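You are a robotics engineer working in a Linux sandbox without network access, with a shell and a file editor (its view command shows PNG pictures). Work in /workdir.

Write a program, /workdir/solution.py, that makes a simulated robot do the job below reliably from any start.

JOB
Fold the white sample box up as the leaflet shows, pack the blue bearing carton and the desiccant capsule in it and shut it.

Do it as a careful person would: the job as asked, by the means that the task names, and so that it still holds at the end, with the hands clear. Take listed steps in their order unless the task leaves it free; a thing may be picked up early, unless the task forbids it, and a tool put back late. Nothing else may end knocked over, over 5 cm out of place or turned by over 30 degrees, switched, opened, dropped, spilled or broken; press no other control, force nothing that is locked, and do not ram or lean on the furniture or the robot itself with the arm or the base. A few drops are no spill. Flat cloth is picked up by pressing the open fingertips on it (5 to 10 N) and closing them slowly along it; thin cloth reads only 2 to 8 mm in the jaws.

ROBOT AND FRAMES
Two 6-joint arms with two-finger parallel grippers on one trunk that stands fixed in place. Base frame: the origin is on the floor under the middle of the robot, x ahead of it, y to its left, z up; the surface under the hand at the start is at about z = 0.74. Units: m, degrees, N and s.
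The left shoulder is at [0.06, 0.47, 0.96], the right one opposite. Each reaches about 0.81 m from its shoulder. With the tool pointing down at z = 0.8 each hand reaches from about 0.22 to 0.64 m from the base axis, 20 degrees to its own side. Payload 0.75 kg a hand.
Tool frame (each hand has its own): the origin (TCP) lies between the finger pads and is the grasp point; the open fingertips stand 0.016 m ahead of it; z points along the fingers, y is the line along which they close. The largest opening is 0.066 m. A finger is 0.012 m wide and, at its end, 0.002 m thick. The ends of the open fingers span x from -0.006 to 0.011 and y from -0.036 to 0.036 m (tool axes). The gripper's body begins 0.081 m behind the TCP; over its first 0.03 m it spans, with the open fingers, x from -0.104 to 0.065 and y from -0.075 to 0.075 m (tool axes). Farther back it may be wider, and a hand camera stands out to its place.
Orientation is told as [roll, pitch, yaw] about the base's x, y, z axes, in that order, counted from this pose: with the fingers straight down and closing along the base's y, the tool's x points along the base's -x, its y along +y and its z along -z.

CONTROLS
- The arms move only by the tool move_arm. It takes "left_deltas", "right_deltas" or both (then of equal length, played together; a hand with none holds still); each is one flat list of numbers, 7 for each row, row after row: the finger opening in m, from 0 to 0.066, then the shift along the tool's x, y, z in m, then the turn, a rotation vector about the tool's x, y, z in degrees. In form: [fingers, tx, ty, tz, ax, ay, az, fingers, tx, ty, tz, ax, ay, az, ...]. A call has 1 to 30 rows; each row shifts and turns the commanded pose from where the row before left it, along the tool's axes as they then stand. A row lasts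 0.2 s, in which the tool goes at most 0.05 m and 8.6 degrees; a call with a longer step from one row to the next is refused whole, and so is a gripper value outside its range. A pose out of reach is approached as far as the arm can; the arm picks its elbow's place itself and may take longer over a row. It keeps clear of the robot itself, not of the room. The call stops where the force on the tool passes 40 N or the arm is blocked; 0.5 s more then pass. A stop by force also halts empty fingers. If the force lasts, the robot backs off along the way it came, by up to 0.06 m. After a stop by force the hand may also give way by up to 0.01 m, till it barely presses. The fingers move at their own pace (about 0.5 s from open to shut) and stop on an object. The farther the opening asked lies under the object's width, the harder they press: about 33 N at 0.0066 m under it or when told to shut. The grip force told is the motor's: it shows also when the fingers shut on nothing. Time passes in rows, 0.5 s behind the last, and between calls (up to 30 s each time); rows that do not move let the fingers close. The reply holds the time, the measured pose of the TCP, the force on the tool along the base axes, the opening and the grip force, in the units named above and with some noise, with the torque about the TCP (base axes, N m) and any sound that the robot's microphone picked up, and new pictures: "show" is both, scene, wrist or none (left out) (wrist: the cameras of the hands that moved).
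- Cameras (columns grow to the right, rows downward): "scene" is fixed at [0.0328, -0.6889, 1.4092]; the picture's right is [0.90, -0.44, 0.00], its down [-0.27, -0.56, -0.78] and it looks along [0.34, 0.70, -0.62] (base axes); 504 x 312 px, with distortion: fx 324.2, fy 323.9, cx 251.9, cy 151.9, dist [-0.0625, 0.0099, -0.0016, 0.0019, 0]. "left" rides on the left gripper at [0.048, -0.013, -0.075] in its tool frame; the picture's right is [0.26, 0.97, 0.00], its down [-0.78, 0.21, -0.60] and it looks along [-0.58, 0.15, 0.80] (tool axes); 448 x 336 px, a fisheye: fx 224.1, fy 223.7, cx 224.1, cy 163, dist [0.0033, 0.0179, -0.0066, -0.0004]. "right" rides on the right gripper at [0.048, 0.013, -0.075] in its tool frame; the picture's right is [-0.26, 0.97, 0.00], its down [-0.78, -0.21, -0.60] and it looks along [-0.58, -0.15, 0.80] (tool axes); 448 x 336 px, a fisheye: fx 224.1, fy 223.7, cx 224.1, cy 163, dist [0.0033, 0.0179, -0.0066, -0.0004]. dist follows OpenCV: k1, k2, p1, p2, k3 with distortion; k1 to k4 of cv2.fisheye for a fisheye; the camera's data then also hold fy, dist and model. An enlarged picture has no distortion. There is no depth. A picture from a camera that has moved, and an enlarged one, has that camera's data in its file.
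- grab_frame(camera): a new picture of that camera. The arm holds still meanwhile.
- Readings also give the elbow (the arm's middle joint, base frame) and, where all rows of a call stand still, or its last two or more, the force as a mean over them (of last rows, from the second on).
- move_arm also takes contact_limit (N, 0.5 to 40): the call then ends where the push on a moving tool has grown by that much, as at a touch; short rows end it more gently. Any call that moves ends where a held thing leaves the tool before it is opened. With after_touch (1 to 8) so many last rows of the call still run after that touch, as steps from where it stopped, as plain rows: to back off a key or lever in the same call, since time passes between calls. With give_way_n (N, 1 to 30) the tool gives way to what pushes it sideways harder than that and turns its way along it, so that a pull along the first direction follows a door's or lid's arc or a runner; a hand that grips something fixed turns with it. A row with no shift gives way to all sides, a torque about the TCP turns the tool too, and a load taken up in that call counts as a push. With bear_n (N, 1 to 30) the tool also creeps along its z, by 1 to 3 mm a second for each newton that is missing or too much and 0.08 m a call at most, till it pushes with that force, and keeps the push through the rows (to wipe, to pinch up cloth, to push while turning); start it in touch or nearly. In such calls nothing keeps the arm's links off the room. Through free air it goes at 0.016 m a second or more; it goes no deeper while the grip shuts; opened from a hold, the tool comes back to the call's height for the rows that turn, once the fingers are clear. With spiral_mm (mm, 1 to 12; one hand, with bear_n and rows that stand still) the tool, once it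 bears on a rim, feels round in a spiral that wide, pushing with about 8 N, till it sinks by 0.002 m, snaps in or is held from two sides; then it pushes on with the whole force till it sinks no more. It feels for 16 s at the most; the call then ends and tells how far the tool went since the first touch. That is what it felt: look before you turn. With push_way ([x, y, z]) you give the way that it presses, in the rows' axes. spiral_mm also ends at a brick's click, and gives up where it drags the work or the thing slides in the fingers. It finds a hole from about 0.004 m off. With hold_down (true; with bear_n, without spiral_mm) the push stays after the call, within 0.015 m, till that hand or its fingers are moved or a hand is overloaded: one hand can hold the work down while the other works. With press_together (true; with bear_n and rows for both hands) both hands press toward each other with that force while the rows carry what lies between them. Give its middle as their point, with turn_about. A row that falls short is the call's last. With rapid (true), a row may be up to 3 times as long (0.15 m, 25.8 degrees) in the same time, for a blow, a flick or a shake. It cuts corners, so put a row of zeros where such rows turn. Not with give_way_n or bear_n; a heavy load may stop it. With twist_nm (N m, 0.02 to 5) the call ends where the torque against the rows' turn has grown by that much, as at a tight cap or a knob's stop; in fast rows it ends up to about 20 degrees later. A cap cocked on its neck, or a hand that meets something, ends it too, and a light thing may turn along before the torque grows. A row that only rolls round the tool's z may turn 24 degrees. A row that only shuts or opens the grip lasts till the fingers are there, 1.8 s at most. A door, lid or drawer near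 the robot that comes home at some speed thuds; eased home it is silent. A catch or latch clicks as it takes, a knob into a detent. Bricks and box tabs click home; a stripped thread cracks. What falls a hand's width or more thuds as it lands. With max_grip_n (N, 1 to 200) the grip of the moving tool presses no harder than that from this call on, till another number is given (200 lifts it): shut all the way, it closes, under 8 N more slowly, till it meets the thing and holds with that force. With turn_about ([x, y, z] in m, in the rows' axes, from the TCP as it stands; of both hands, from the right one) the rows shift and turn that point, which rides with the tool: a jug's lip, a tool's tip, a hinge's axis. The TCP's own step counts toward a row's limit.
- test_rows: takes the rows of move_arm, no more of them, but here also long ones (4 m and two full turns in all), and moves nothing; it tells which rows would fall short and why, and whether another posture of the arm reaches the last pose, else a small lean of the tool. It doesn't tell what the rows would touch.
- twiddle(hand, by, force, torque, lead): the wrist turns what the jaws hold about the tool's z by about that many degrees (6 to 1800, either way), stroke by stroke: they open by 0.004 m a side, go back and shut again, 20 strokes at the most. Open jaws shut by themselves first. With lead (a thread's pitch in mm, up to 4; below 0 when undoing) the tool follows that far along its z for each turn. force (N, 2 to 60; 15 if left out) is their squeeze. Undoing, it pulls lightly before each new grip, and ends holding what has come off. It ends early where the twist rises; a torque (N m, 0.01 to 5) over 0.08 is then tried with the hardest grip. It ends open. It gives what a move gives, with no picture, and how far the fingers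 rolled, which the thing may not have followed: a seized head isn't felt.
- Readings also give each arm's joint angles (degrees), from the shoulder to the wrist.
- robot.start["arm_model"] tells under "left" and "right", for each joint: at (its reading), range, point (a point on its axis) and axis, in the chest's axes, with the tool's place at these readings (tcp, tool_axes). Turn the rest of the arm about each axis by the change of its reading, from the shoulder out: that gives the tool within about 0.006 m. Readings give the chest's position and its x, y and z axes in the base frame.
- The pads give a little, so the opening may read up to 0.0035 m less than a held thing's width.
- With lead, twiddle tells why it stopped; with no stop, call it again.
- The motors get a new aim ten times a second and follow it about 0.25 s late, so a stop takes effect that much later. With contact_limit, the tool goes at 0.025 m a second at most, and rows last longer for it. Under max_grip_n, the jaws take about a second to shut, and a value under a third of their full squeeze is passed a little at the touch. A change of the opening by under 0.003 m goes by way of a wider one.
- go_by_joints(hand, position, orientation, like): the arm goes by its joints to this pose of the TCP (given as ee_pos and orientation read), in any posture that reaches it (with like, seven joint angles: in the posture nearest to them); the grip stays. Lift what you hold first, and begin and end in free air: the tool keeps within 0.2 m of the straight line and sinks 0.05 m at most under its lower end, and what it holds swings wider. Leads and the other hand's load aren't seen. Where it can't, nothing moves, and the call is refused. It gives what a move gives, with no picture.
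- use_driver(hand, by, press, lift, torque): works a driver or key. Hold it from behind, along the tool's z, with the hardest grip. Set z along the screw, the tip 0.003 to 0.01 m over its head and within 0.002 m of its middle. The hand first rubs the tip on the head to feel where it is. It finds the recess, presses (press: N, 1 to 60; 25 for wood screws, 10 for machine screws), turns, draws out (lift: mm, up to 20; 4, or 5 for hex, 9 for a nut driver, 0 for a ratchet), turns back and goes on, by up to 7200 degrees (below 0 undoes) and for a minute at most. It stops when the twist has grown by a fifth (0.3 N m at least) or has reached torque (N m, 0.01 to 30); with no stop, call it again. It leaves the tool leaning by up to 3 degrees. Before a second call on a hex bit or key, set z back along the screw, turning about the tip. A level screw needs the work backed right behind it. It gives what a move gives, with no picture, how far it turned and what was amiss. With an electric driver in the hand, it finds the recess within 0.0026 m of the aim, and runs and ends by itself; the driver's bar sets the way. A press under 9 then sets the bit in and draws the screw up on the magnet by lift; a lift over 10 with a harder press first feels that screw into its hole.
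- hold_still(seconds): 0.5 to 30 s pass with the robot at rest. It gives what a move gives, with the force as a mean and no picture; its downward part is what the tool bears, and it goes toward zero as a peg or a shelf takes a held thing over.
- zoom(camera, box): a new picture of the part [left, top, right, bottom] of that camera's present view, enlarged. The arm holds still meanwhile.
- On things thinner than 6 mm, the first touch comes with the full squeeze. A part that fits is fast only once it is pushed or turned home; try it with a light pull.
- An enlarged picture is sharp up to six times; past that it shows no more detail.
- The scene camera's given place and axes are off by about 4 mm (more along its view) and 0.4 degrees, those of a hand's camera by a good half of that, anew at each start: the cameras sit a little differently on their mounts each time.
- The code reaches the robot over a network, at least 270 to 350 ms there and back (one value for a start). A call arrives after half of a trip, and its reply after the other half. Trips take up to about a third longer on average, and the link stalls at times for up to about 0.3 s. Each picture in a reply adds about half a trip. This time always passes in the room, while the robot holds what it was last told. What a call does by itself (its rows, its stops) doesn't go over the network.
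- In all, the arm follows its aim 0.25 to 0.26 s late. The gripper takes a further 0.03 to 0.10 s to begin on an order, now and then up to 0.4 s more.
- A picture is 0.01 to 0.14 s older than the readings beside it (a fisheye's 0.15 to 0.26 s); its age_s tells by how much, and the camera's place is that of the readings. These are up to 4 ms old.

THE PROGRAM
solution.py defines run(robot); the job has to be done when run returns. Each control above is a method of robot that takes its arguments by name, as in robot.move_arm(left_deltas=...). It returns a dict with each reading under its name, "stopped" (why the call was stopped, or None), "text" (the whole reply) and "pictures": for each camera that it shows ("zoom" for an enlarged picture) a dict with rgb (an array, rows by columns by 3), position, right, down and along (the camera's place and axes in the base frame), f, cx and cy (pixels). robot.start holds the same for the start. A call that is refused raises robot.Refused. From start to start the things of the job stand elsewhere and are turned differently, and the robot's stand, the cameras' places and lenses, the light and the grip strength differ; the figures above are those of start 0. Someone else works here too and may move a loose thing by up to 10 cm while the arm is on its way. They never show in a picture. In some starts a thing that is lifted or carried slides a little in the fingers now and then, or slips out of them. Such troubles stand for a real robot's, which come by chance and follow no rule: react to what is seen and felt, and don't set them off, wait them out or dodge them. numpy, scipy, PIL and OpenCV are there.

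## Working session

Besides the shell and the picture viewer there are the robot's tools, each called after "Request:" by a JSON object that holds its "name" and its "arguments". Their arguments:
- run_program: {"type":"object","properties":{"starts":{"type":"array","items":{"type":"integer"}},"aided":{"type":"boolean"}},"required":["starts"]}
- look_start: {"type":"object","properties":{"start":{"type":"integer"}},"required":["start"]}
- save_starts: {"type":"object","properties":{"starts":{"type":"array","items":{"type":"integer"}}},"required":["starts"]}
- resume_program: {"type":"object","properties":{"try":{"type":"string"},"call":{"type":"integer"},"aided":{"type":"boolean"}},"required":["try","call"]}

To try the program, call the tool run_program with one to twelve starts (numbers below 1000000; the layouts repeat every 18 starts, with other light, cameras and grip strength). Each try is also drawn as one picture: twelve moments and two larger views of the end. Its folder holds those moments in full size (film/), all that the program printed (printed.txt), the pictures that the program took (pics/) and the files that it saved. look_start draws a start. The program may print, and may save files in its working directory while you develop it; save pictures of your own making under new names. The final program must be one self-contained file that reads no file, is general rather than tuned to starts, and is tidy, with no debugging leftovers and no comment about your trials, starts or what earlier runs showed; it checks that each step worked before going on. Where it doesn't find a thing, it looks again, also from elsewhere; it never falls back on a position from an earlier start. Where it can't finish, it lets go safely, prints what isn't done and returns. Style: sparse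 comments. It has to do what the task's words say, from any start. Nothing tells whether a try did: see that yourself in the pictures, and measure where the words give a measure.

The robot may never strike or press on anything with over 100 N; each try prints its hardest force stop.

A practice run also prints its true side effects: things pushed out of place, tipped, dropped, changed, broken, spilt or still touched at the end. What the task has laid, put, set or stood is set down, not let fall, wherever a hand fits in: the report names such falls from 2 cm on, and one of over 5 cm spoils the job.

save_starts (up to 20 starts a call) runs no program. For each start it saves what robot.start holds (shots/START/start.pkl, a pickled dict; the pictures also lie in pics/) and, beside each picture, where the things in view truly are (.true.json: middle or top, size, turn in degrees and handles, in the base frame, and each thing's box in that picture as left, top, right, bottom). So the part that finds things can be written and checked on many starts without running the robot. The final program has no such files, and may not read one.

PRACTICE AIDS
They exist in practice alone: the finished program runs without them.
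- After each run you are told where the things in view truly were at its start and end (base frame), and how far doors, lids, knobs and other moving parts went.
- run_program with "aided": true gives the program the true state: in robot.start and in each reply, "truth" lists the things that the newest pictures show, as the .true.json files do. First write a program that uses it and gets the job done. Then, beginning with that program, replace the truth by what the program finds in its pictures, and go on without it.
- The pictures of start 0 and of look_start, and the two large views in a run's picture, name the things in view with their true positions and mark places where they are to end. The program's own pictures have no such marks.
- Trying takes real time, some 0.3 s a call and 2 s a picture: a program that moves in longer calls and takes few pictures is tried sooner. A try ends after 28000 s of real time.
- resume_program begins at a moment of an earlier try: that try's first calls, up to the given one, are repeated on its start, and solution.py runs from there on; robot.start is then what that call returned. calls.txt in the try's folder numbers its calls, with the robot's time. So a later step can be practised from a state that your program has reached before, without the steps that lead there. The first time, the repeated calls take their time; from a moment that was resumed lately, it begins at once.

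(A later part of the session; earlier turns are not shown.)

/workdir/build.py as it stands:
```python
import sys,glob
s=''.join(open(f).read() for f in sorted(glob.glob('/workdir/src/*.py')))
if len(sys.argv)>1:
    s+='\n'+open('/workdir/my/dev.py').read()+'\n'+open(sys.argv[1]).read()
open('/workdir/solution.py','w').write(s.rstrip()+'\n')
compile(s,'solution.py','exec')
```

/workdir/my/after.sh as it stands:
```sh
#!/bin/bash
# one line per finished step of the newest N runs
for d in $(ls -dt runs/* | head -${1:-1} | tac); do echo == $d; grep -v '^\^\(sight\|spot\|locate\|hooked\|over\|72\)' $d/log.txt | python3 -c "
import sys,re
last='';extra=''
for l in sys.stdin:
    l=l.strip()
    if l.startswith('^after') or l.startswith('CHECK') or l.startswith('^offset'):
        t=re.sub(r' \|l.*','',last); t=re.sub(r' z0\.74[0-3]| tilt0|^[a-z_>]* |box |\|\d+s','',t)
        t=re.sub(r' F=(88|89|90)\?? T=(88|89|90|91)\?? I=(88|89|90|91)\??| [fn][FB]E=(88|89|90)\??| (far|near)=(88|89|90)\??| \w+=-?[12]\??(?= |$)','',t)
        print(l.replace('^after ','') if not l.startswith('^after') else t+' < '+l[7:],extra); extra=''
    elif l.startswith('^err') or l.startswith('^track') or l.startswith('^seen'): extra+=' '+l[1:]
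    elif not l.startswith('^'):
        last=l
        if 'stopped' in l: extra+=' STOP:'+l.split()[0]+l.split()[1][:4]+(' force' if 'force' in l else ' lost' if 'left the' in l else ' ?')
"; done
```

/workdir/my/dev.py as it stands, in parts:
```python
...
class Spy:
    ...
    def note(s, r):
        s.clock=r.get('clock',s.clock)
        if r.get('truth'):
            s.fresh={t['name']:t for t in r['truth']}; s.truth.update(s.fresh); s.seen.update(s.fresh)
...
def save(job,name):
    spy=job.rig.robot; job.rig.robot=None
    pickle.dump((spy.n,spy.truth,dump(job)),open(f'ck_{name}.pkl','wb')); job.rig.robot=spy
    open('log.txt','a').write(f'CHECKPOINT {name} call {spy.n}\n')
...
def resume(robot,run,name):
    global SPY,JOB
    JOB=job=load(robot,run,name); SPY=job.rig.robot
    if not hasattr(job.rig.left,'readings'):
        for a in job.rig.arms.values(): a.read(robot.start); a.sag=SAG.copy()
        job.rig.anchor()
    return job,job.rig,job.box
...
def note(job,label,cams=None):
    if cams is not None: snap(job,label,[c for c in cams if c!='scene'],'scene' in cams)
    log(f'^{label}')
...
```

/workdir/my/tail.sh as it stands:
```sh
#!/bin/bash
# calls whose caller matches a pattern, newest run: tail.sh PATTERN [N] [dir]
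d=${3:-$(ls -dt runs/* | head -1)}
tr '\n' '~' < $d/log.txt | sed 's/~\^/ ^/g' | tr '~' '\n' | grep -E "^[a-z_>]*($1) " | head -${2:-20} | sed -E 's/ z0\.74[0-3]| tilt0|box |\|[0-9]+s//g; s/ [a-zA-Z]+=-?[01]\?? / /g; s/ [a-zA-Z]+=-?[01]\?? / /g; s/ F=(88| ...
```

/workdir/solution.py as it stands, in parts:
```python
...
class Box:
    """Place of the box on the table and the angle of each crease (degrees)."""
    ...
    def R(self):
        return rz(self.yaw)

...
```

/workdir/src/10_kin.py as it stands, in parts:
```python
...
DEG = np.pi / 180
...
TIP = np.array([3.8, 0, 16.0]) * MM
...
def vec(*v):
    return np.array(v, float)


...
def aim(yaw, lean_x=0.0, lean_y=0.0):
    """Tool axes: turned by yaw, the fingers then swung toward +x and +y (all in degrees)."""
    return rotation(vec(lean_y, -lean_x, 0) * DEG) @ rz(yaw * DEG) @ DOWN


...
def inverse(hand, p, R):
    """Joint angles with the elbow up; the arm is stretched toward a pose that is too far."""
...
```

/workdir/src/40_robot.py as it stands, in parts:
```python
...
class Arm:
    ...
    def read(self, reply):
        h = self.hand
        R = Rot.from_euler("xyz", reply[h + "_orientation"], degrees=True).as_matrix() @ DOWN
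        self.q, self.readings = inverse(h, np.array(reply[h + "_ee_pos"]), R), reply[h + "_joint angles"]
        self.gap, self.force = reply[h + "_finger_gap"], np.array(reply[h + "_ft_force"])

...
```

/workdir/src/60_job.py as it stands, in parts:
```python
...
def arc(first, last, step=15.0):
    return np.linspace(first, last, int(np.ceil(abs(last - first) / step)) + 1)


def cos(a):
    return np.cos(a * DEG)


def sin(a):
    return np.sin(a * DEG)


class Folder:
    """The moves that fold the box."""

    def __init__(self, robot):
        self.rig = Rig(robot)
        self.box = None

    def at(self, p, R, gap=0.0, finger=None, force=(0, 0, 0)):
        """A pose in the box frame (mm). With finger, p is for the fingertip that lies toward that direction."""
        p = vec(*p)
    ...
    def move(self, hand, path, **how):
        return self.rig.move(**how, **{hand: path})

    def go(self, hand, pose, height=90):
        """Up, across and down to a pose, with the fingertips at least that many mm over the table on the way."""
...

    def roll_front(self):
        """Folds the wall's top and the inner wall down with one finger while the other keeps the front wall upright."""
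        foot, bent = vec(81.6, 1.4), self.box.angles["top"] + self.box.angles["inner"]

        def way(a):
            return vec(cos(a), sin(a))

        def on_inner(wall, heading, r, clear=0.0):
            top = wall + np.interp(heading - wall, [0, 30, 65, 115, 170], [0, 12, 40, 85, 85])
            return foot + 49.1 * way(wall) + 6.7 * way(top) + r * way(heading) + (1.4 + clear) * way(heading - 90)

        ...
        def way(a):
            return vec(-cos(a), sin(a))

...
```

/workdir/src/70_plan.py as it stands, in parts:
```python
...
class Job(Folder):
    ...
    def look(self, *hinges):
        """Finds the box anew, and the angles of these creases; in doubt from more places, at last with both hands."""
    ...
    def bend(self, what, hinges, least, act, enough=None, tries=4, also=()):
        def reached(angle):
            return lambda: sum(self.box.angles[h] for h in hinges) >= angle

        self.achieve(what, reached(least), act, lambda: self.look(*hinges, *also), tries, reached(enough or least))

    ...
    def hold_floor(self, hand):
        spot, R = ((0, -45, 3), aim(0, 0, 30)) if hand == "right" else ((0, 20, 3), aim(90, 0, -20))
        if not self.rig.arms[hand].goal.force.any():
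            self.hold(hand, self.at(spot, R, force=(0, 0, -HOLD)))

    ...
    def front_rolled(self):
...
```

```bash
cd /workdir; bash my/after.sh 2 | cut -c1-260
```

```text
== runs/089_start13
^offset 3.0 -2.8 -0.2 tips 11 
CHECKPOINT survey call 31 
[43] 0.436 -0.171 -34.0  < move the capsule aside 
[53] 0.436 -0.171 -34.0  < move the carton aside 
CHECKPOINT clear call 55 
[72] 0.364 -0.077 -5.7  < slide the box into place  err -1 0 0  q0.59 err -1 -1 -0  q0.57 err -0 1 -0  q0.61
[83] 0.348 -0.073 -1.1  < slide the box into place  err 0 1 -0  q0.61
^offset 4.5 -2.3 -0.6 tips 12 
CHECKPOINT place call 117 
[125] 0.340 -0.070 0.0  < slide the box into place  err -1 -0 0  q0.62
[138] 0.339 -0.068 -1.1 near=7 < crease the near side  err -1 0 0  q0.62
[151] 0.333 -0.064 -2.9 far=11? near=7 < crease the far side  err -1 0 0  q0.60
[164] 0.333 -0.065 -3.4 far=84 fFE=-27 fBE=-27 near=7 < raise the far side  err -0 1 0  q0.58
[178] 0.370 -0.070 0.0 far=84 fFE=-27 fBE=-27 near=7 < slide the box into place  err -1 -2 0  q0.54 err -1 -1 0  q0.58
[191] 0.374 -0.067 0.0 far=84 fFE=-27 fBE=-27 near=85 nFE=-35 nBE=-35 < raise the near side  err -0 1 0  q0.52
CHECKPOINT sides call 193 
[206] 0.340 -0.073 0.5 far=84 fFE=-27 fBE=-27 near=85 nFE=-35 nBE=-35 < slide the box into place  err -2 -1 0  q0.53 err -1 0 0  q0.54
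[215] 0.340 -0.072 0.5 far=80 fFE=84 fBE=-27 near=85 nFE=-35 nBE=-35 < fold the far front ear  err -0 -1 0  q0.55
[221] 0.340 -0.072 0.5 far=80 fFE=84 fBE=-27 near=82 nBE=-35 < fold the near front ear  err -0 0 0  q0.52
CHECKPOINT front ears call 223 
[227] 0.340 -0.072 0.6 far=80 fFE=84 fBE=-27 near=86 nBE=-35 < straighten the near side  err -0 0 0  q0.51
[233] 0.340 -0.072 0.6 far=85 fFE=84 fBE=-27 near=86 nBE=-35 < straighten the far side  err -0 1 0  q0.52
[240] 0.341 -0.073 0.6 T=3? I=24 far=85 fFE=84 fBE=-27 near=86 nBE=-34 < lift the front edge  err -1 1 0  q0.52
[247] 0.341 -0.073 0.6 F=43 T=4 I=25 far=84 fFE=84 fBE=-27 near=86 nBE=-34 < raise the front wall  err -0 1 0  q0.47
CHECKPOINT front call 249 
[265] 0.337 -0.071 0.0 F=51 T=11 I=77 far=84 fFE=84 fBE=-27 near=86 nBE=-34 < roll the front wall till its tabs click  STOP:roll>pinch_front[254 lost err -1 1 -0 F:-4 T:28 I:-27 q0.48
[286] 0.335 -0.071 0.6 F=51 T=8 I=77 far=84 fFE=84 fBE=-27 near=86 nBE=-34 < roll the front wall till its tabs click  STOP:roll>roll_front[274 lost err -1 1 0 F:-4 T:30 I:-28 q0.49
[303] 0.331 -0.065 0.6 F=51 T=8 I=77 far=84 fFE=84 fBE=-27 near=86 nBE=-34 < roll the front wall till its tabs click  err -0 1 0 F:-4 T:32 I:-30 q0.50
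[320] 0.329 -0.060 1.1 F=52 T=10 I=77 far=84 fFE=84 fBE=-27 near=86 nBE=-34 < roll the front wall till its tabs click  err -0 2 0 F:-4 T:34 I:-31 q0.49
== runs/089_start4
^offset -1.5 -0.4 0.5 tips 11 
CHECKPOINT survey call 31 
[46] 0.359 -0.254 -28.1  < move the carton aside 
[56] 0.359 -0.254 -28.1  < move the capsule aside 
CHECKPOINT clear call 58 
[75] 0.358 -0.080 -2.3  < slide the box into place  err -1 0 0  q0.58 err -0 -1 -0  q0.56 err -1 -0 -0  q0.60
^offset -2.0 -0.0 0.4 tips 12 
CHECKPOINT place call 109 
[117] 0.343 -0.071 -1.1  < slide the box into place  err 0 -1 -0  q0.60
[130] 0.342 -0.069 -2.9 near=7 < crease the near side  err -0 -1 0  q0.60
[145] 0.338 -0.071 -5.1 far=5? near=7 < crease the far side  STOP:sides_up>crease_side[139 force err -1 -1 -0  q0.60
[157] 0.343 -0.068 0.5 far=5? near=7 < slide the box into place  err 0 -0 -0  q0.61
[170] 0.340 -0.070 -1.7 far=83 fFE=-18 fBE=-18 near=7 < raise the far side  err -1 -1 0  q0.56
[185] 0.376 -0.074 0.6 far=83 fFE=-18 fBE=-18 near=7 < slide the box into place  err -0 -1 0  q0.55 err -1 -1 0  q0.58
[198] 0.379 -0.072 1.1 far=83 fFE=-18 fBE=-18 near=86 nFE=-36 nBE=-36 < raise the near side  err 0 -0 -0  q0.48
CHECKPOINT sides call 200 
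[212] 0.349 -0.071 0.0 far=83 fFE=-18 fBE=-18 near=86 nFE=-36 nBE=-36 < slide the box into place  err -0 -1 -0  q0.48 err -0 -1 0  q0.53
[221] 0.350 -0.071 0.0 far=75 fFE=82 fBE=-18 near=86 nFE=-36 nBE=-36 < fold the far front ear  err 1 -0 0  q0.53
[227] 0.350 -0.071 0.0 far=75 fFE=82 fBE=-18 near=82 nBE=-36 < fold the near front ear  err 1 0 0  q0.54
CHECKPOINT front ears call 229 
[233] 0.350 -0.071 0.0 far=75 fFE=82 fBE=-18 near=86 nBE=-36 < straighten the near side  err 1 0 0  q0.50
[239] 0.350 -0.071 0.0 far=83 fFE=82 fBE=-18 near=86 nBE=-36 < straighten the far side  err 0 -0 0  q0.46
[245] 0.351 -0.071 0.5 far=83 fFE=82 fBE=-18 near=86 nBE=-36 < straighten the far side  err 0 0 -0  q0.49
[252] 0.352 -0.072 0.0 far=83 fFE=82 fBE=-18 near=86 nBE=-36 < lift the front edge  err -0 -0 -0  q0.49
[259] 0.352 -0.073 0.0 far=83 fFE=82 fBE=-18 near=86 nBE=-36 < lift the front edge  err 1 -0 -0  q0.50
[266] 0.353 -0.074 -0.5 F=6 T=8? I=4 far=83 fFE=82 fBE=-18 near=86 nBE=-36 < lift the front edge  err 1 -0 0  q0.50
[273] 0.353 -0.074 -0.5 F=44 T=8 I=5 far=81 fFE=82 fBE=-18 near=86 nBE=-36 < raise the front wall  err 1 0 0  q0.49
CHECKPOINT front call 275 
[294] 0.351 -0.070 0.0 F=48 T=25 I=73 far=82 fFE=82 fBE=-18 near=86 nBE=-36 < roll the front wall till its tabs click  STOP:roll>roll_front[279 lost STOP:roll>pinch_front[283 lost err -0 -0 -0  q0.44
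[311] 0.350 -0.065 0.5 F=52 T=15 I=74 far=82 fFE=82 fBE=-18 near=86 nBE=-36 < roll the front wall till its tabs click  err 0 -0 -0  q0.44
[328] 0.348 -0.060 0.6 F=49 T=17 I=75 far=82 fFE=82 fBE=-18 near=86 nBE=-36 < roll the front wall till its tabs click  err 1 -1 0  q0.47
[345] 0.348 -0.055 0.6 F=52 T=14 I=75 far=82 fFE=82 fBE=-18 near=86 nBE=-36 < roll the front wall till its tabs click  err 0 -1 0 F:-8 T:37 I:-30 nFE:-4 q0.46
```

```bash
cd /workdir; bash my/tail.sh 'roll_front|pinch_front' 12 runs/089_start13; echo; bash my/tail.sh 'roll_front|pinch_front' 8 runs/089_start4; echo; bash my/tail.sh 'roll_front|pinch_front' 8 runs/088_start11
```

```text
roll_front [251] 0.341 -0.073 0.6 F=79 T=7 I=30 far=83 near=86 |l*[1 92 63] e[1 -1 0] g52 F[-6 7 4] 
roll_front [252] 0.342 -0.073 0.5 F=90 T=18 I=110 far=83 near=85 |l*[-0 76 37] e[-0 2 -6] g29 F[-4 4 12] ^top
roll_front [253] 0.342 -0.073 0.5 F=90 T=26 I=119 far=85 near=86 |l*[-1 66 18] e[-1 -2 3] g32 F[-5 9 10] ^down
pinch_front [254] 0.341 -0.071 0.6 F=89 T=20 I=120 far=86 near=86 |l*[-3 68 3] e[-3 -11 -3] g33 F[-1 1 0] STOP row 5 the held
pinch_front [257] 0.341 -0.071 0.6 F=89 T=17 I=122 far=86 near=86 |l*[-3 68 3] e[-3 -1 -2] g32 F[2 -8 0] |r*[-0 -46 3] e[1 -0 0] g0 F[10 11 10] 
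pinch_front [258] 0.337 -0.068 0.5 F=89 T=13 I=127 far=87 near=87 |l*[-7 71 3] e[-7 -7 -3] g31 F[12 -27 -6] ^pinched
pinch_front [259] 0.337 -0.069 0.0 F=90 T=13 I=130 far=87 near=87 |l*[-6 71 3] e[-6 -8 -3] g30 F[11 -26 -7] ^pinched
pinch_front [260] 0.337 -0.069 0.0 F=90 T=13 I=132 far=87 near=87 |l*[-6 71 3] e[-6 -7 -3] g28 F[11 -26 -6] ^pinched
pinch_front [261] 0.337 -0.070 0.0 F=60 T=11 I=77 far=84 fFE=84 near=86 |l*[4 79 51] e[4 7 -9] g66 F[1 -2 -7] 
roll_front [272] 0.337 -0.070 0.0 F=87 T=11 I=77 far=83 near=86 |l*[2 67 65] e[2 1 0] g66 F[-7 10 5] 
roll_front [273] 0.337 -0.071 0.0 F=89 T=19 I=121 far=86 near=86 |l*[2 78 34] e[2 4 -9] g29 F[-3 3 9] ^top
roll_front [274] 0.337 -0.071 0.0 F=65 T=11 I=78 far=85 fFE=86 near=86 |l*[1 70 20] e[1 2 5] g46 F[10 -14 -7] STOP row 11 the held

roll_front [277] 0.354 -0.074 -0.5 F=85 T=10 I=6 far=80 near=86 |l*[1 97 63] e[1 1 -0] g51 F[-7 8 4] 
roll_front [278] 0.354 -0.074 -0.5 F=92 T=48 I=38 far=82 fFE=98 near=85 nFE=109 |l*[1 79 45] e[1 5 3] g29 F[-10 18 25] ^top
roll_front [279] 0.354 -0.073 -0.5 F=88 T=47 I=102 far=86 near=86 |l*[-2 69 14] e[-2 1 -1] g32 F[10 -17 0] STOP row 17 the held
roll_front [282] 0.352 -0.072 -0.5 F=89 T=38 I=113 far=87 near=87 |l*[-5 71 7] e[-5 3 -7] g30 F[-10 15 3] |r*[0 -46 2] e[5 -3 -1] g0 F[7 7 12] ^down
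pinch_front [283] 0.352 -0.073 -0.5 F=89 T=37 I=116 far=87 near=87 |l*[-5 73 2] e[-5 -6 -4] g29 F[0 1 1] STOP row 3 the held
pinch_front [286] 0.351 -0.072 -0.5 F=87 T=30 I=108 far=87 near=87 |l*[-3 69 2] e[-3 -0 -3] g34 F[-5 5 4] |r*[1 -46 2] e[5 -3 -1] g0 F[1 2 19] 
pinch_front [287] 0.350 -0.072 0.0 F=90 T=35 I=124 far=87 near=87 |l*[-4 75 2] e[-4 -3 -4] g21 F[12 -23 -2] ^pinched
pinch_front [288] 0.350 -0.071 0.0 F=90 T=34 I=125 far=87 near=87 |l*[-4 76 2] e[-4 -3 -4] g21 F[13 -23 -7] ^pinched

roll_front [263] 0.353 -0.063 1.1 F=80 T=10 I=18 far=82 near=87 |l*[1 96 63] e[1 -0 0] g51 F[-7 7 4] 
roll_front [264] 0.354 -0.064 1.1 F=86 T=80 I=41 |l*[-0 77 37] e[-0 4 -5] g30 F[-4 5 10] ^top
roll_front [265] 0.354 -0.064 1.1 F=90 T=97 I=53 nFE=91 |l*[-1 69 12] e[-1 1 -3] g32 F[-5 6 5] ^down
pinch_front [266] 0.354 -0.064 1.1 F=90 T=71 I=109 |l*[-1 79 4] e[-1 0 -2] g8 F[11 -17 -4] ^pinched
pinch_front [267] 0.353 -0.063 1.7 F=90 T=79 I=101 |l*[-1 80 13] e[-1 1 -4] g9 F[-5 7 2] ^worked down 0
pinch_front [268] 0.353 -0.063 1.5 F=90 T=81 I=99 |l*[-2 80 11] e[-2 1 -6] g9 F[6 -11 1] ^worked down 2
pinch_front [269] 0.353 -0.063 1.7 F=90 T=81 I=98 |l*[-1 79 61] e[-1 1 -5] g26 F[-0 1 -7] 
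```

```bash
cd /workdir
cat my/mock.py; cat src/35_hand.py; grep -n "def aim" -A8 src/10_kin.py; grep -n JOINT_RANGE src/10_kin.py
```

```text
# kinematic dry run with clearances: python3 my/mock.py START
import sys,pickle,json,runpy,os,inspect,numpy as np,mujoco,cv2
from scipy.spatial.transform import Rotation as Rot
from scipy.spatial import ConvexHull
os.makedirs('/tmp/mock',exist_ok=True); os.chdir('/tmp/mock')
G=runpy.run_path('/workdir/solution.py'); G=G['run'].__globals__; G['MOCK']=True
G['SAG'][:]=0; s=int(sys.argv[1]); os.environ['START']=str(s); H=G['HANDS']; blk=G['block']; LIM=float(os.environ.get('LIM',12))
parts={}; LX=float(os.environ.get('LX',.52))
for h in H:
    for n,p in zip('f+ f- root+ root- rail motor wrist bracket strut lens'.split(),G['hand_parts'](h,0)): parts[h[0]+':'+n]=p
    parts[h[0]+':fore']=blk(-.03,.32,-.04,.04,-.035,.035)
for n in G['NAMES']: o=G['PANELS'][n][3]; parts['b:'+n]=np.r_[np.c_[o,0*o[:,0]-.0014],np.c_[o,0*o[:,0]+.0014]]
parts['w:plate']=blk(-.1,.18,-.7,.7,.80,.833); parts['w:table']=blk(.17,1,-.8,.8,.6,.74)
parts['w:leaflet']=np.array([(x,y,z) for y in(-.4,.15) for x,z in((LX,.74),(LX+.193,.74),(LX+.13,1.005))])
xml='<mujoco><asset>'+''.join(f'<mesh name="{n}" vertex="{" ".join(map(str,p.ravel()))}"/>' for n,p in parts.items())+'</asset><worldbody>'+''.join(f'<body mocap="true"><geom type="mesh" mesh="{n}"/></body>' for n in parts)+'</worldbody></mujoco>'
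M=mujoco.MjModel.from_xml_string(xml); D=mujoco.MjData(M); N=list(parts); ID={n:i for i,n in enumerate(N)}; PL={n:(np.eye(3),np.zeros(3)) for n in N}
def put(n,R,p): PL[n]=(R,p); D.mocap_pos[ID[n]]=p; D.mocap_quat[ID[n]]=np.roll(Rot.from_matrix(R).as_quat(),1)
def place(job,gaps):
    for h in H:
        q=job.rig.arms[h].q+job.rig.calibration.offsets(h); p,R,ax,pt=G['forward'](h,q)
        for n in N:
            if n[0]==h[0] and n[2:]!='fore': put(n,R,p+R[:,1]*gaps[h]/2*{'+':1,'-':-1}.get(n[-1],0))
        a=G['unit'](pt[3]-pt[2]); put(h[0]+':fore',np.array([a,ax[1],np.cross(a,ax[1])]).T,pt[2])
    if job.box:
        for n,(R,t) in job.box.frames().items(): put('b:'+n,R,t)
    mujoco.mj_kinematics(M,D)
def pairs(hs):
    L=[n for n in N if n[0]=='l']; R=[n for n in N if n[0]=='r']; B=[n for n in N if n[0]=='b']; A=[n for n in L+R if n[0] in [h[0] for h in hs]]; body=[n for n in A if n[2:] not in('f+','f-')]
    return {'hands':[(a,b) for a in L for b in R],'plate':[(a,'w:plate') for a in A],'leaflet':[(a,'w:leaflet') for a in A],'table':[(a,'w:table') for a in body],'box':[(a,b) for a in body for b in B]}
def dist(a,b):
    i,j=ID[a],ID[b]
    if np.linalg.norm(D.geom_xpos[i]-D.geom_xpos[j])>M.geom_rbound[i]+M.geom_rbound[j]+.03: return 30
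    d=mujoco.mj_geomDistance(M,D,i,j,.03,None)*1000
    return 30 if d==0 else d
PICS=[]
def draw(job,label):
    ims=[]; c=job.box.at(0,-30,70)
    for az,el in ((180,8),(125,35)):
        d=G['rz'](np.radians(az-180))@np.array([np.cos(np.radians(el)),0,-np.sin(np.radians(el))]); r=G['unit'](np.cross(d,[0,0,1])); V=np.array([r,np.cross(d,r),d]); F=[]
        for n in N:
            if n[0]=='w' or n[2:]=='fore': continue
            R,p=PL[n]; P=(parts[n]@R.T+p-c)@V.T; hl=ConvexHull(P)
            for t,e in zip(hl.simplices,hl.equations):
                if e[2]<0: F.append((P[t,2].mean()+.2*(n=='b:floor'),P[t,:2],np.array({'l':(200,120,60),'r':(60,120,200),'b':(235,235,235)}[n[0]])*(.45+.55*abs(e[:3]@[.3,.6,.74]))))
        im=np.full((260,400,3),255,np.uint8)
        for _,P,col in sorted(F,key=lambda f:-f[0]): cv2.fillConvexPoly(im,np.rint((P*800+(200,160))*8).astype(np.int32),col.tolist(),cv2.LINE_AA,3)
        cv2.putText(im,label,(3,14),0,.5,(0,0,255),1); ims.append(im)
    PICS.append(np.hstack(ims))
def caller():
    return '<'.join(f'{f.function}:{f.lineno}' for f in inspect.stack(0)[2:] if f.filename.endswith('solution.py') and f.function not in('move','play','_mv','g','run','experiment','<lambda>','achieve','bend','whole'))
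class Mock:
    class Refused(Exception): pass
    def __init__(m):
        m.start=pickle.load(open(f'/workdir/shots/{s}/start.pkl','rb'))
        m.truth=list({t['name']:t for c in ['scene','left','right'] for t in json.load(open(f'/workdir/shots/{s}/pics/000_{c}.true.json'))['things']}.values())
        m.start['truth']=m.truth; m.r={k:v for k,v in m.start.items() if k!='pictures'}; m.r['stopped']=None; m.r['text']=''
        m.P={h:(np.array(m.r[h+'_ee_pos']),Rot.from_euler('xyz',m.r[h+'_orientation'],degrees=True).as_matrix()@G['DOWN']) for h in H}
    def set(m,h,p,R):
        m.P[h]=p,R; m.r[h+'_ee_pos']=p; m.r[h+'_orientation']=Rot.from_matrix(R@G['DOWN']).as_euler('xyz',degrees=True)
    def go_by_joints(m,hand,position,orientation,like):
        m.set(hand,np.array(position),Rot.from_euler('xyz',orientation,degrees=True).as_matrix()@G['DOWN']); return m.r
    def move_arm(m,**k):
        hs=[h for h in H if h+'_deltas' in k]; rows={h:np.reshape(k[h+'_deltas'],(-1,7)) for h in hs}; job=G['JOB']; best={}; PP=pairs(hs); jump=0; lim=99
        for i in range(len(rows[hs[0]])):
            for h in hs:
                p,R=m.P[h]; row=rows[h][i]; m.set(h,p+R@row[1:4],R@G['rotation'](np.radians(row[4:]))); m.r[h+'_finger_gap']=row[0]
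                a=job.rig.arms[h]; q0=a.q; a.read(m.r); jump=max(jump,np.abs(a.q-q0).max()); J=G['JOINT_RANGE']; mg=np.degrees(np.minimum(a.q-J[:,0],J[:,1]-a.q))
                if mg.min()<best.get('joint',(LIM*.7,))[0]: best['joint']=(mg.min(),h,f'q{mg.argmin()+1}')
            place(job,{h:m.r[h+'_finger_gap'] for h in H})
            for key,pp in PP.items():
                d=min((dist(a,b),a,b) for a,b in pp)
                if d[0]<best.get(key,(LIM,))[0]: best[key]=d
        if jump>.3: best['jump']=(np.degrees(jump),'','')
        if os.environ.get('NOBOX'): best.pop('box',0)
        if best.get('jump',(99,))[0]<24: best.pop('jump')
        if best: print('  !',caller(),' '.join(f'{k}={v[0]:.0f}({v[1]} {v[2]})' for k,v in best.items()))
        m.r['clock']+=len(rows[hs[0]])*.2+.85
        return dict(m.r)
    def hold_still(m,seconds): return dict(m.r)
    def grab_frame(m,camera): return {'pictures':{camera:m.start['pictures'][camera]}}
    def zoom(m,camera,box): return {'pictures':{'zoom':m.start['pictures'][camera]}}
m=Mock()
G['Job'].sight=lambda *a:True
G['unhidden']=lambda v:None
G['sheet']=lambda *a:None
for k in('PLAY','SAG'): G[k]=np.zeros(6)
G['STIFFNESS']=np.full(6,1e9)
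if 'load' in G:
    ld=G['load']
    def load(robot,*a):
        tr=m.start.pop('truth'); m.r.pop('truth'); job=ld(robot,*a)
        for h,arm in job.rig.arms.items():
            arm.sag=np.zeros(6); arm.lag=np.zeros(6); arm.commanded=G['forward'](h,arm.wanted)[:2]; m.set(h,*arm.commanded); m.r[h+'_finger_gap']=arm.goal.gap; arm.read(m.r)
        return job
    G['load']=load
G['Arm'].learn=lambda s:None
G['Folder'].note=lambda job,label,*a,**k:draw(job,label) if os.environ.get('DRAW') and any(label.startswith(w) for w in os.environ['DRAW'].split(',')) else None
def achieve(job,what,done,act,check,*a,**k):
    if done() : return
    act()
    if what.startswith('crease'): job.box.angles[what.split()[2]]=14
    if what.startswith('lift the front'): job.box.angles.update(top=10,inner=15)
    if what.startswith('lift the lid'): job.box.angles.update(lid=14)
    if what.startswith('raise the back'): job.box.angles.update(back=27,lid=14)
    if what.startswith('move the') or what.startswith('pack'): G['MOCK_ITEMS'].update(job.items)
    check()
G['Job'].achieve=achieve
G['Job'].check_hold=lambda *a:None
G['run'](m)
print('clock',round(m.r['clock']))
if PICS:
    PICS=PICS[-12:]; PICS+=[PICS[0]*0+255]*(len(PICS)%2); cv2.imwrite('/workdir/my/mock.png',np.vstack([np.hstack(PICS[k:k+2]) for k in range(0,len(PICS),2)]))
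# ---------------------------------------------------------------- the shape of the arms

def block(x0, x1, y0, y1, z0, z1):
    return np.array([(x, y, z) for x in (x0, x1) for y in (y0, y1) for z in (z0, z1)], float)


FINGER = np.array([(x, y, z) for z, xs, ys in ((16, (-1, 8.8), (0, 2.5)), (-41, (-24, 24), (4, 25)),
                                               (-51, (-25, 25), (4.5, 25.5))) for x in xs for y in ys])
FINGER_ROOT = block(-20, 20, 5, 25.5, -81, -51)
BODY = [np.r_[block(-20, 20, -76, 76, -104, -76), block(-34, 34, -20, 20, -104, -98)],
        block(-24, 24, -22, 22, -160, -104),
        block(-24, 24, -32, 32, -225, -160),
        np.r_[block(-107, -100, -22, 22, -122, -95), block(-70, -62, -22, 22, -138, -113)],
        block(-70, -24, -12, 12, -138, -122)]
LENS = block(38, 64, -13, 13, -92, -66)


def hand_parts(hand, gap):
    """Convex pieces of a hand in its tool frame; the first two are the fingers."""
    sides = [(part + EY * gap / MM / 2) * vec(1, s, 1) for part in (FINGER, FINGER_ROOT) for s in (1, -1)]
    return [part * MM for part in sides + BODY + [LENS + EY * (13 if hand == "right" else -13)]]


def arm_parts(hand, q, gap):
    p, R, axes, points = forward(hand, q)
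    parts = [part @ R.T + p for part in hand_parts(hand, gap)]
    for a, b in ((points[2], points[3]), (points[1], points[2])):
        along = unit(b - a)
        frame = np.array([along, axes[1], np.cross(along, axes[1])])
        parts.append(block(-0.03, np.linalg.norm(b - a) + 0.02, -0.04, 0.04, -0.035, 0.035) @ frame + a)
    return parts


66:def aim(yaw, lean_x=0.0, lean_y=0.0):
67-    """Tool axes: turned by yaw, the fingers then swung toward +x and +y (all in degrees)."""
68-    return rotation(vec(lean_y, -lean_x, 0) * DEG) @ rz(yaw * DEG) @ DOWN
69-
70-
71-# ---------------------------------------------------------------- arm kinematics
72-
73-UPPER, FORE, WRIST = np.hypot(0.06, 0.3), 0.3, 0.2
74-UPPER_BEND = np.arctan2(0.06, 0.3)
77:JOINT_RANGE = np.array([[-170, 170], [-100, 66], [17, 174], [-170, 170], [6, 122], [-170, 170]]) * DEG
107:    return bool(np.all(q >= JOINT_RANGE[:, 0]) and np.all(q <= JOINT_RANGE[:, 1]))
```

```bash
cd /workdir; python3 - <<'E'
s=open('src/60_job.py').read()
s=s.replace('''    def roll_front(self):
''','''    def crease_top(self):
        """Clamps the inner wall together with the wall's top, so that only the crease below them can take the bend."""
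        def held(wall, heading, gap=0, out=0):
            tip = vec(81.6, 1.4) + 49.1 * way(wall) + (2.5 + out) * way(heading)
            return self.at((0, *tip), aim(0, 0, heading - 90), gap)

        wall = self.box.angles["front"]
        heading = np.clip(wall + self.box.angles["top"] + self.box.angles["inner"] - 15, 60, 120)
        self.go("left", held(wall, heading, 60, 70), height=90)
        self.move("left", [held(wall, heading, 60, 10), held(wall, heading, 12, 6), held(55, 75, 12, 3), held(55, 75, 8),
                           held(55, 75)], step=10, rest=2)
        self.note("clamped")
        self.move("left", [held(55 - 30 * t, 75 + 62 * t) for t in np.linspace(0, 1, 7)[1:]], step=5, turn=4, rest=1)
        self.note("twisted")
        self.move("left", [held(35, 120), held(48, 108), held(48, 108, 24), held(48, 108, 24, 62)], step=12)
        self.box.angles.update(front=44, top=55, inner=min(self.box.angles["inner"], 30))

    def roll_front(self):
''')
s=s.replace('''        def way(a):
            return vec(cos(a), sin(a))

        def on_inner''','''        def on_inner''')
s=s.replace('''class Folder:
''','''def way(a):
    return vec(cos(a), sin(a))


class Folder:
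''')
open('src/60_job.py','w').write(s)
E
cat > my/e5.py <<'E'
def experiment(robot):
    job,rig,box=resume(robot,'089','front')
    job.hold_floor("right")
    job.crease_top()
    job.look("front","top","inner")
    save(job,'creased')
    job.front_rolled()
    save(job,'rolled')
E
python3 build.py my/e5.py; LIM=12 DRAW=clamped,twisted python3 my/mock.py 13 | cut -c1-220 | head
```

```text
move:597 < move:1101 < crease_top:1370 < experiment:2072 < run:1976 Trouble('the left hand cannot reach [0.345 0.047 0.772]')
clock 6
```

```bash
cd /workdir; cat > my/q.py <<'E'
import runpy,numpy as np
G=runpy.run_path('/workdir/solution.py'); globals().update(G)
np.set_printoptions(suppress=True,precision=0,linewidth=200)
for yaw in (0,180):
  for hand in ('left',):
    for wall,h in ((55,75),(40,106),(30,115),(30,125),(25,137),(10,120),(3,113)):
        tip=vec(81.6,1.4)+49.1*way(wall)+2.5*way(h)
        p=Box(.345,-.073,0).at(0,*tip); R=aim(yaw,0,h-90)
        print(hand,yaw,wall,h,inverse(hand,p-R@TIP,R)/DEG)
E
python3 my/q.py; sed -n 71,109p src/10_kin.py
```

```text
left 0 55 75 [-53.  37.  88. -13.  44. -44.]
left 0 40 106 [-59.  55.  54.   8.  85. -61.]
left 0 30 115 [-61.  64.  40.  12.  98. -61.]
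left 0 30 125 [-62.  80.  12.  18. 119. -58.]
left 0 25 137 [-63.  83.  12.  24. 127. -56.]
left 0 10 120 [-61.  71.  31.  14. 105. -61.]
left 0 3 113 [-60.  62.  48.  11.  90. -62.]
left 180 55 75 [-53.  36.  89. -13.  43. 135.]
left 180 40 106 [-60.  54.  56.   8.  84. 118.]
left 180 30 115 [-61.  63.  43.  12.  97. 118.]
left 180 30 125 [-63.  80.  12.  18. 119. 122.]
left 180 25 137 [-64.  83.  12.  24. 127. 123.]
left 180 10 120 [-62.  69.  35.  14. 103. 118.]
left 180 3 113 [-61.  61.  50.  11.  89. 117.]
# ---------------------------------------------------------------- arm kinematics

UPPER, FORE, WRIST = np.hypot(0.06, 0.3), 0.3, 0.2
UPPER_BEND = np.arctan2(0.06, 0.3)
LINK_TO_TOOL = np.array([[0, 0, 1.0], [0, 1, 0], [-1, 0, 0]])
SHOULDER = {"left": vec(0.06, 0.47, 0.96), "right": vec(0.06, -0.47, 0.96)}
JOINT_RANGE = np.array([[-170, 170], [-100, 66], [17, 174], [-170, 170], [6, 122], [-170, 170]]) * DEG


def forward(hand, q):
    """TCP, tool axes, and the axis and a point of each joint."""
    A = rz(q[0])
    shoulder = SHOULDER[hand]
    elbow = shoulder + (A @ ry(q[1] + UPPER_BEND))[:, 2] * UPPER
    B = A @ ry(q[1] + q[2] - np.pi / 2)
    wrist = elbow + B[:, 0] * FORE
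    C = B @ rx(q[3])
    D = C @ ry(q[4])
    axes = np.array([A[:, 2], A[:, 1], A[:, 1], B[:, 0], C[:, 1], D[:, 0]])
    points = np.array([shoulder, shoulder, elbow, wrist, wrist, wrist])
    return wrist + D[:, 0] * WRIST, D @ rx(q[5]) @ LINK_TO_TOOL, axes, points


def inverse(hand, p, R):
    """Joint angles with the elbow up; the arm is stretched toward a pose that is too far."""
    d = p - R[:, 2] * WRIST - SHOULDER[hand]
    heading, out = np.arctan2(d[1], d[0]), np.hypot(d[0], d[1])
    span = np.clip(np.hypot(out, d[2]), 0.05, UPPER + FORE - 1e-6)
    lift = np.arctan2(out, d[2]) - np.arccos((UPPER ** 2 + span ** 2 - FORE ** 2) / (2 * UPPER * span)) - UPPER_BEND
    bend = np.pi - np.arccos((UPPER ** 2 + FORE ** 2 - span ** 2) / (2 * UPPER * FORE)) + UPPER_BEND
    M = (rz(heading) @ ry(lift + bend - np.pi / 2)).T @ R @ LINK_TO_TOOL.T
    return vec(heading, lift, bend, np.arctan2(M[1, 0], -M[2, 0]), np.arccos(np.clip(M[0, 0], -1, 1)),
               np.arctan2(M[0, 1], M[0, 2]))


def in_range(q):
    return bool(np.all(q >= JOINT_RANGE[:, 0]) and np.all(q <= JOINT_RANGE[:, 1]))
```

```bash
cd /workdir; python3 - <<'E'
s=open('src/60_job.py').read()
s=s.replace('''[held(55 - 30 * t, 75 + 62 * t) for t in np.linspace(0, 1, 7)[1:]]''','''[held(55 - 50 * t, 75 + 41 * t) for t in np.linspace(0, 1, 7)[1:]]''')
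s=s.replace('''- 15, 60, 120)''','''- 15, 60, 112)''')
s=s.replace('''[held(35, 120), held(48, 108), held(48, 108, 24), held(48, 108, 24, 62)]''','''[held(20, 110), held(35, 106), held(50, 105), held(50, 105, 24), held(50, 105, 24, 62)]''')
open('src/60_job.py','w').write(s)
E
python3 build.py my/e5.py; LIM=12 DRAW=clamped,twisted python3 my/mock.py 13 | cut -c1-220 | head
```

```text
  ! crease_top:1370 box=2(l:root+ b:inner) joint=0(left q2)
  ! crease_top:1372 joint=4(left q2) box=9(l:root+ b:inner)
  ! roll_front:1411<roll:1826<front_rolled:1833 box=1(l:root+ b:inner)
  ! pinch_front:1421<roll:1829<front_rolled:1833 box=-8(l:root+ b:inner)
  ! pinch_front:1430<roll:1829<front_rolled:1833 box=-4(l:root+ b:inner)
  ! pinch_front:1430<roll:1829<front_rolled:1833 box=-4(l:root+ b:inner)
  ! pinch_front:1430<roll:1829<front_rolled:1833 box=-4(l:root+ b:inner)
  ! pinch_front:1435<roll:1829<front_rolled:1833 box=5(l:root+ b:inner)
clock 64
```

```bash
cd /workdir; python3 - <<'E'
s=open('src/60_job.py').read()
s=s.replace('''        self.move("left", [held(55 - 50 * t, 75 + 41 * t) for t in np.linspace(0, 1, 7)[1:]], step=5, turn=4, rest=1)
''','''        twist = [held(a, np.interp(a, [4, 55], [108, 75])) for a in arc(45, 4, 10)] + [held(4, a) for a in (111, 114, 117)]
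        self.move("left", list(filter(self.rig.left.reaches, twist)), step=5, turn=4, rest=1)
''')
s=s.replace('''[held(20, 110), held(35, 106), held(50, 105), held(50, 105, 24), held(50, 105, 24, 62)]''','''[held(20, 104), held(35, 102), held(50, 102), held(50, 102, 24), held(50, 102, 24, 62)]''')
open('src/60_job.py','w').write(s)
E
python3 build.py my/e5.py; LIM=12 NOBOX=1 python3 my/mock.py 13 | cut -c1-220 | head
```

```text
  ! crease_top:1371 joint=2(left q2)
  ! crease_top:1373 joint=8(left q2)
clock 64
```

Request:
{"name": "resume_program", "arguments": {"try": "089_start13", "call": 249, "aided": true}}

```text
start 13: the program ran to its end; ended at 668 s after 31 calls; force stops 0; side effects: none; picture: runs/090_start13/film.png
truly, at the start (base frame, m): white sample box middle [0.436, -0.171, 0.741], turned 146.0 degrees; blue bearing carton middle [0.316, 0.087, 0.75], turned -97.0 degrees; white sample box inside top [0.435, -0.172, 0.743], turned 146.0 degrees; desiccant capsule middle [0.398, 0.146, 0.75], turned -26.0 degrees; white sample box back wall middle [0.376, -0.259, 0.741], turned to -0.0 degrees (shut 90.0, open 0.0); white sample box right back ear middle [0.293, -0.203, 0.741], turned to 0.0 degrees (shut 90.0, open 0.0); white sample box right side middle [0.352, -0.115, 0.741], turned to -0.0 degrees (shut 90.0, open 0.0); white sample box left back ear middle [0.461, -0.315, 0.741], turned to 0.0 degrees (shut 90.0, open 0.0); white sample box left side middle [0.52, -0.227, 0.741], turned to -0.0 degrees (shut 90.0, open 0.0); white sample box lid middle [0.32, -0.343, 0.741], turned to 0.0 degrees (shut 90.0, open 0.0); white sample box front wall middle [0.495, -0.083, 0.741], turned to -0.0 degrees (shut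 90.0, open 0.0); white sample box right lid wing middle [0.243, -0.295, 0.741], turned to 0.0 degrees (shut 90.0, open 0.0); white sample box left lid wing middle [0.394, -0.396, 0.741], turned to 0.0 degrees (shut 90.0, open 0.0); white sample box wall top middle [0.511, -0.06, 0.741], turned to -0.0 degrees (shut 90.0, open 0.0); white sample box right front ear middle [0.412, -0.026, 0.741], turned to -0.0 degrees (shut 90.0, open 0.0); white sample box left front ear middle [0.58, -0.138, 0.741], turned to -0.0 degrees (shut 90.0, open 0.0)
truly, at the end (base frame, m): white sample box middle [0.346, -0.071, 0.741], turned 178.0 degrees; blue bearing carton middle [0.516, 0.193, 0.75], turned -89.0 degrees; white sample box inside top [0.346, -0.073, 0.743], turned 178.0 degrees; desiccant capsule middle [0.429, 0.192, 0.75], turned -16.0 degrees; white sample box right back ear middle [0.25, -0.17, 0.766], turned to -34.4 degrees (shut 90.0, open 0.0); white sample box wall top middle [0.348, 0.007, 0.791], turned to 89.2 degrees (shut 90.0, open 0.0); white sample box right lid wing middle [0.249, -0.279, 0.742], turned to 1.1 degrees (shut 90.0, open 0.0); white sample box front wall middle [0.348, 0.01, 0.766], turned to 89.4 degrees (shut 90.0, open 0.0); white sample box inner wall middle [0.348, 0.003, 0.766], turned to 90.0 degrees (shut 90.0, open 0.0); white sample box lid middle [0.34, -0.279, 0.742], turned to -0.1 degrees (shut 90.0, open 0.0); white sample box back wall middle [0.343, -0.178, 0.742], turned to 0.0 degrees (shut 90.0, open 0.0); white sample box right side middle [0.269, -0.069, 0.766], turned to 89.2 degrees (shut 90.0, open 0.0); white sample box left back ear middle [0.432, -0.177, 0.766], turned to -27.0 degrees (shut 90.0, open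 0.0); white sample box lid flap middle [0.337, -0.375, 0.742], turned to 0.0 degrees (shut 90.0, open 0.0); white sample box left lid wing middle [0.43, -0.284, 0.742], turned to 0.1 degrees (shut 90.0, open 0.0); white sample box left side middle [0.422, -0.074, 0.766], turned to 89.2 degrees (shut 90.0, open 0.0)
truly, parts that move: white sample box back wall turns from 90 (shut) to 0 (open) degrees: -0 at the start, -0 to 8.4 on the way, 0 at the end; white sample box right back ear turns from 90 (shut) to 0 (open) degrees: 0 at the start, -69.7 to 0.2 on the way, -34.4 at the end; white sample box right side turns from 90 (shut) to 0 (open) degrees: -0 at the start, -0.1 to 159.1 on the way, 89.2 at the end; white sample box left back ear turns from 90 (shut) to 0 (open) degrees: 0 at the start, -36.1 to 0.2 on the way, -27 at the end; white sample box left side turns from 90 (shut) to 0 (open) degrees: -0 at the start, -0.1 to 149.4 on the way, 89.2 at the end; white sample box lid turns from 90 (shut) to 0 (open) degrees: 0 at the start, -0.5 to 3.5 on the way, -0.1 at the end; white sample box front wall turns from 90 (shut) to 0 (open) degrees: -0 at the start, -0.1 to 90 on the way, 89.4 at the end; white sample box right lid wing turns from 90 (shut) to 0 (open) degrees: 0 at the start, 0 to 1.4 on the way, 1.1 at the end
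   ## heard click, click
```

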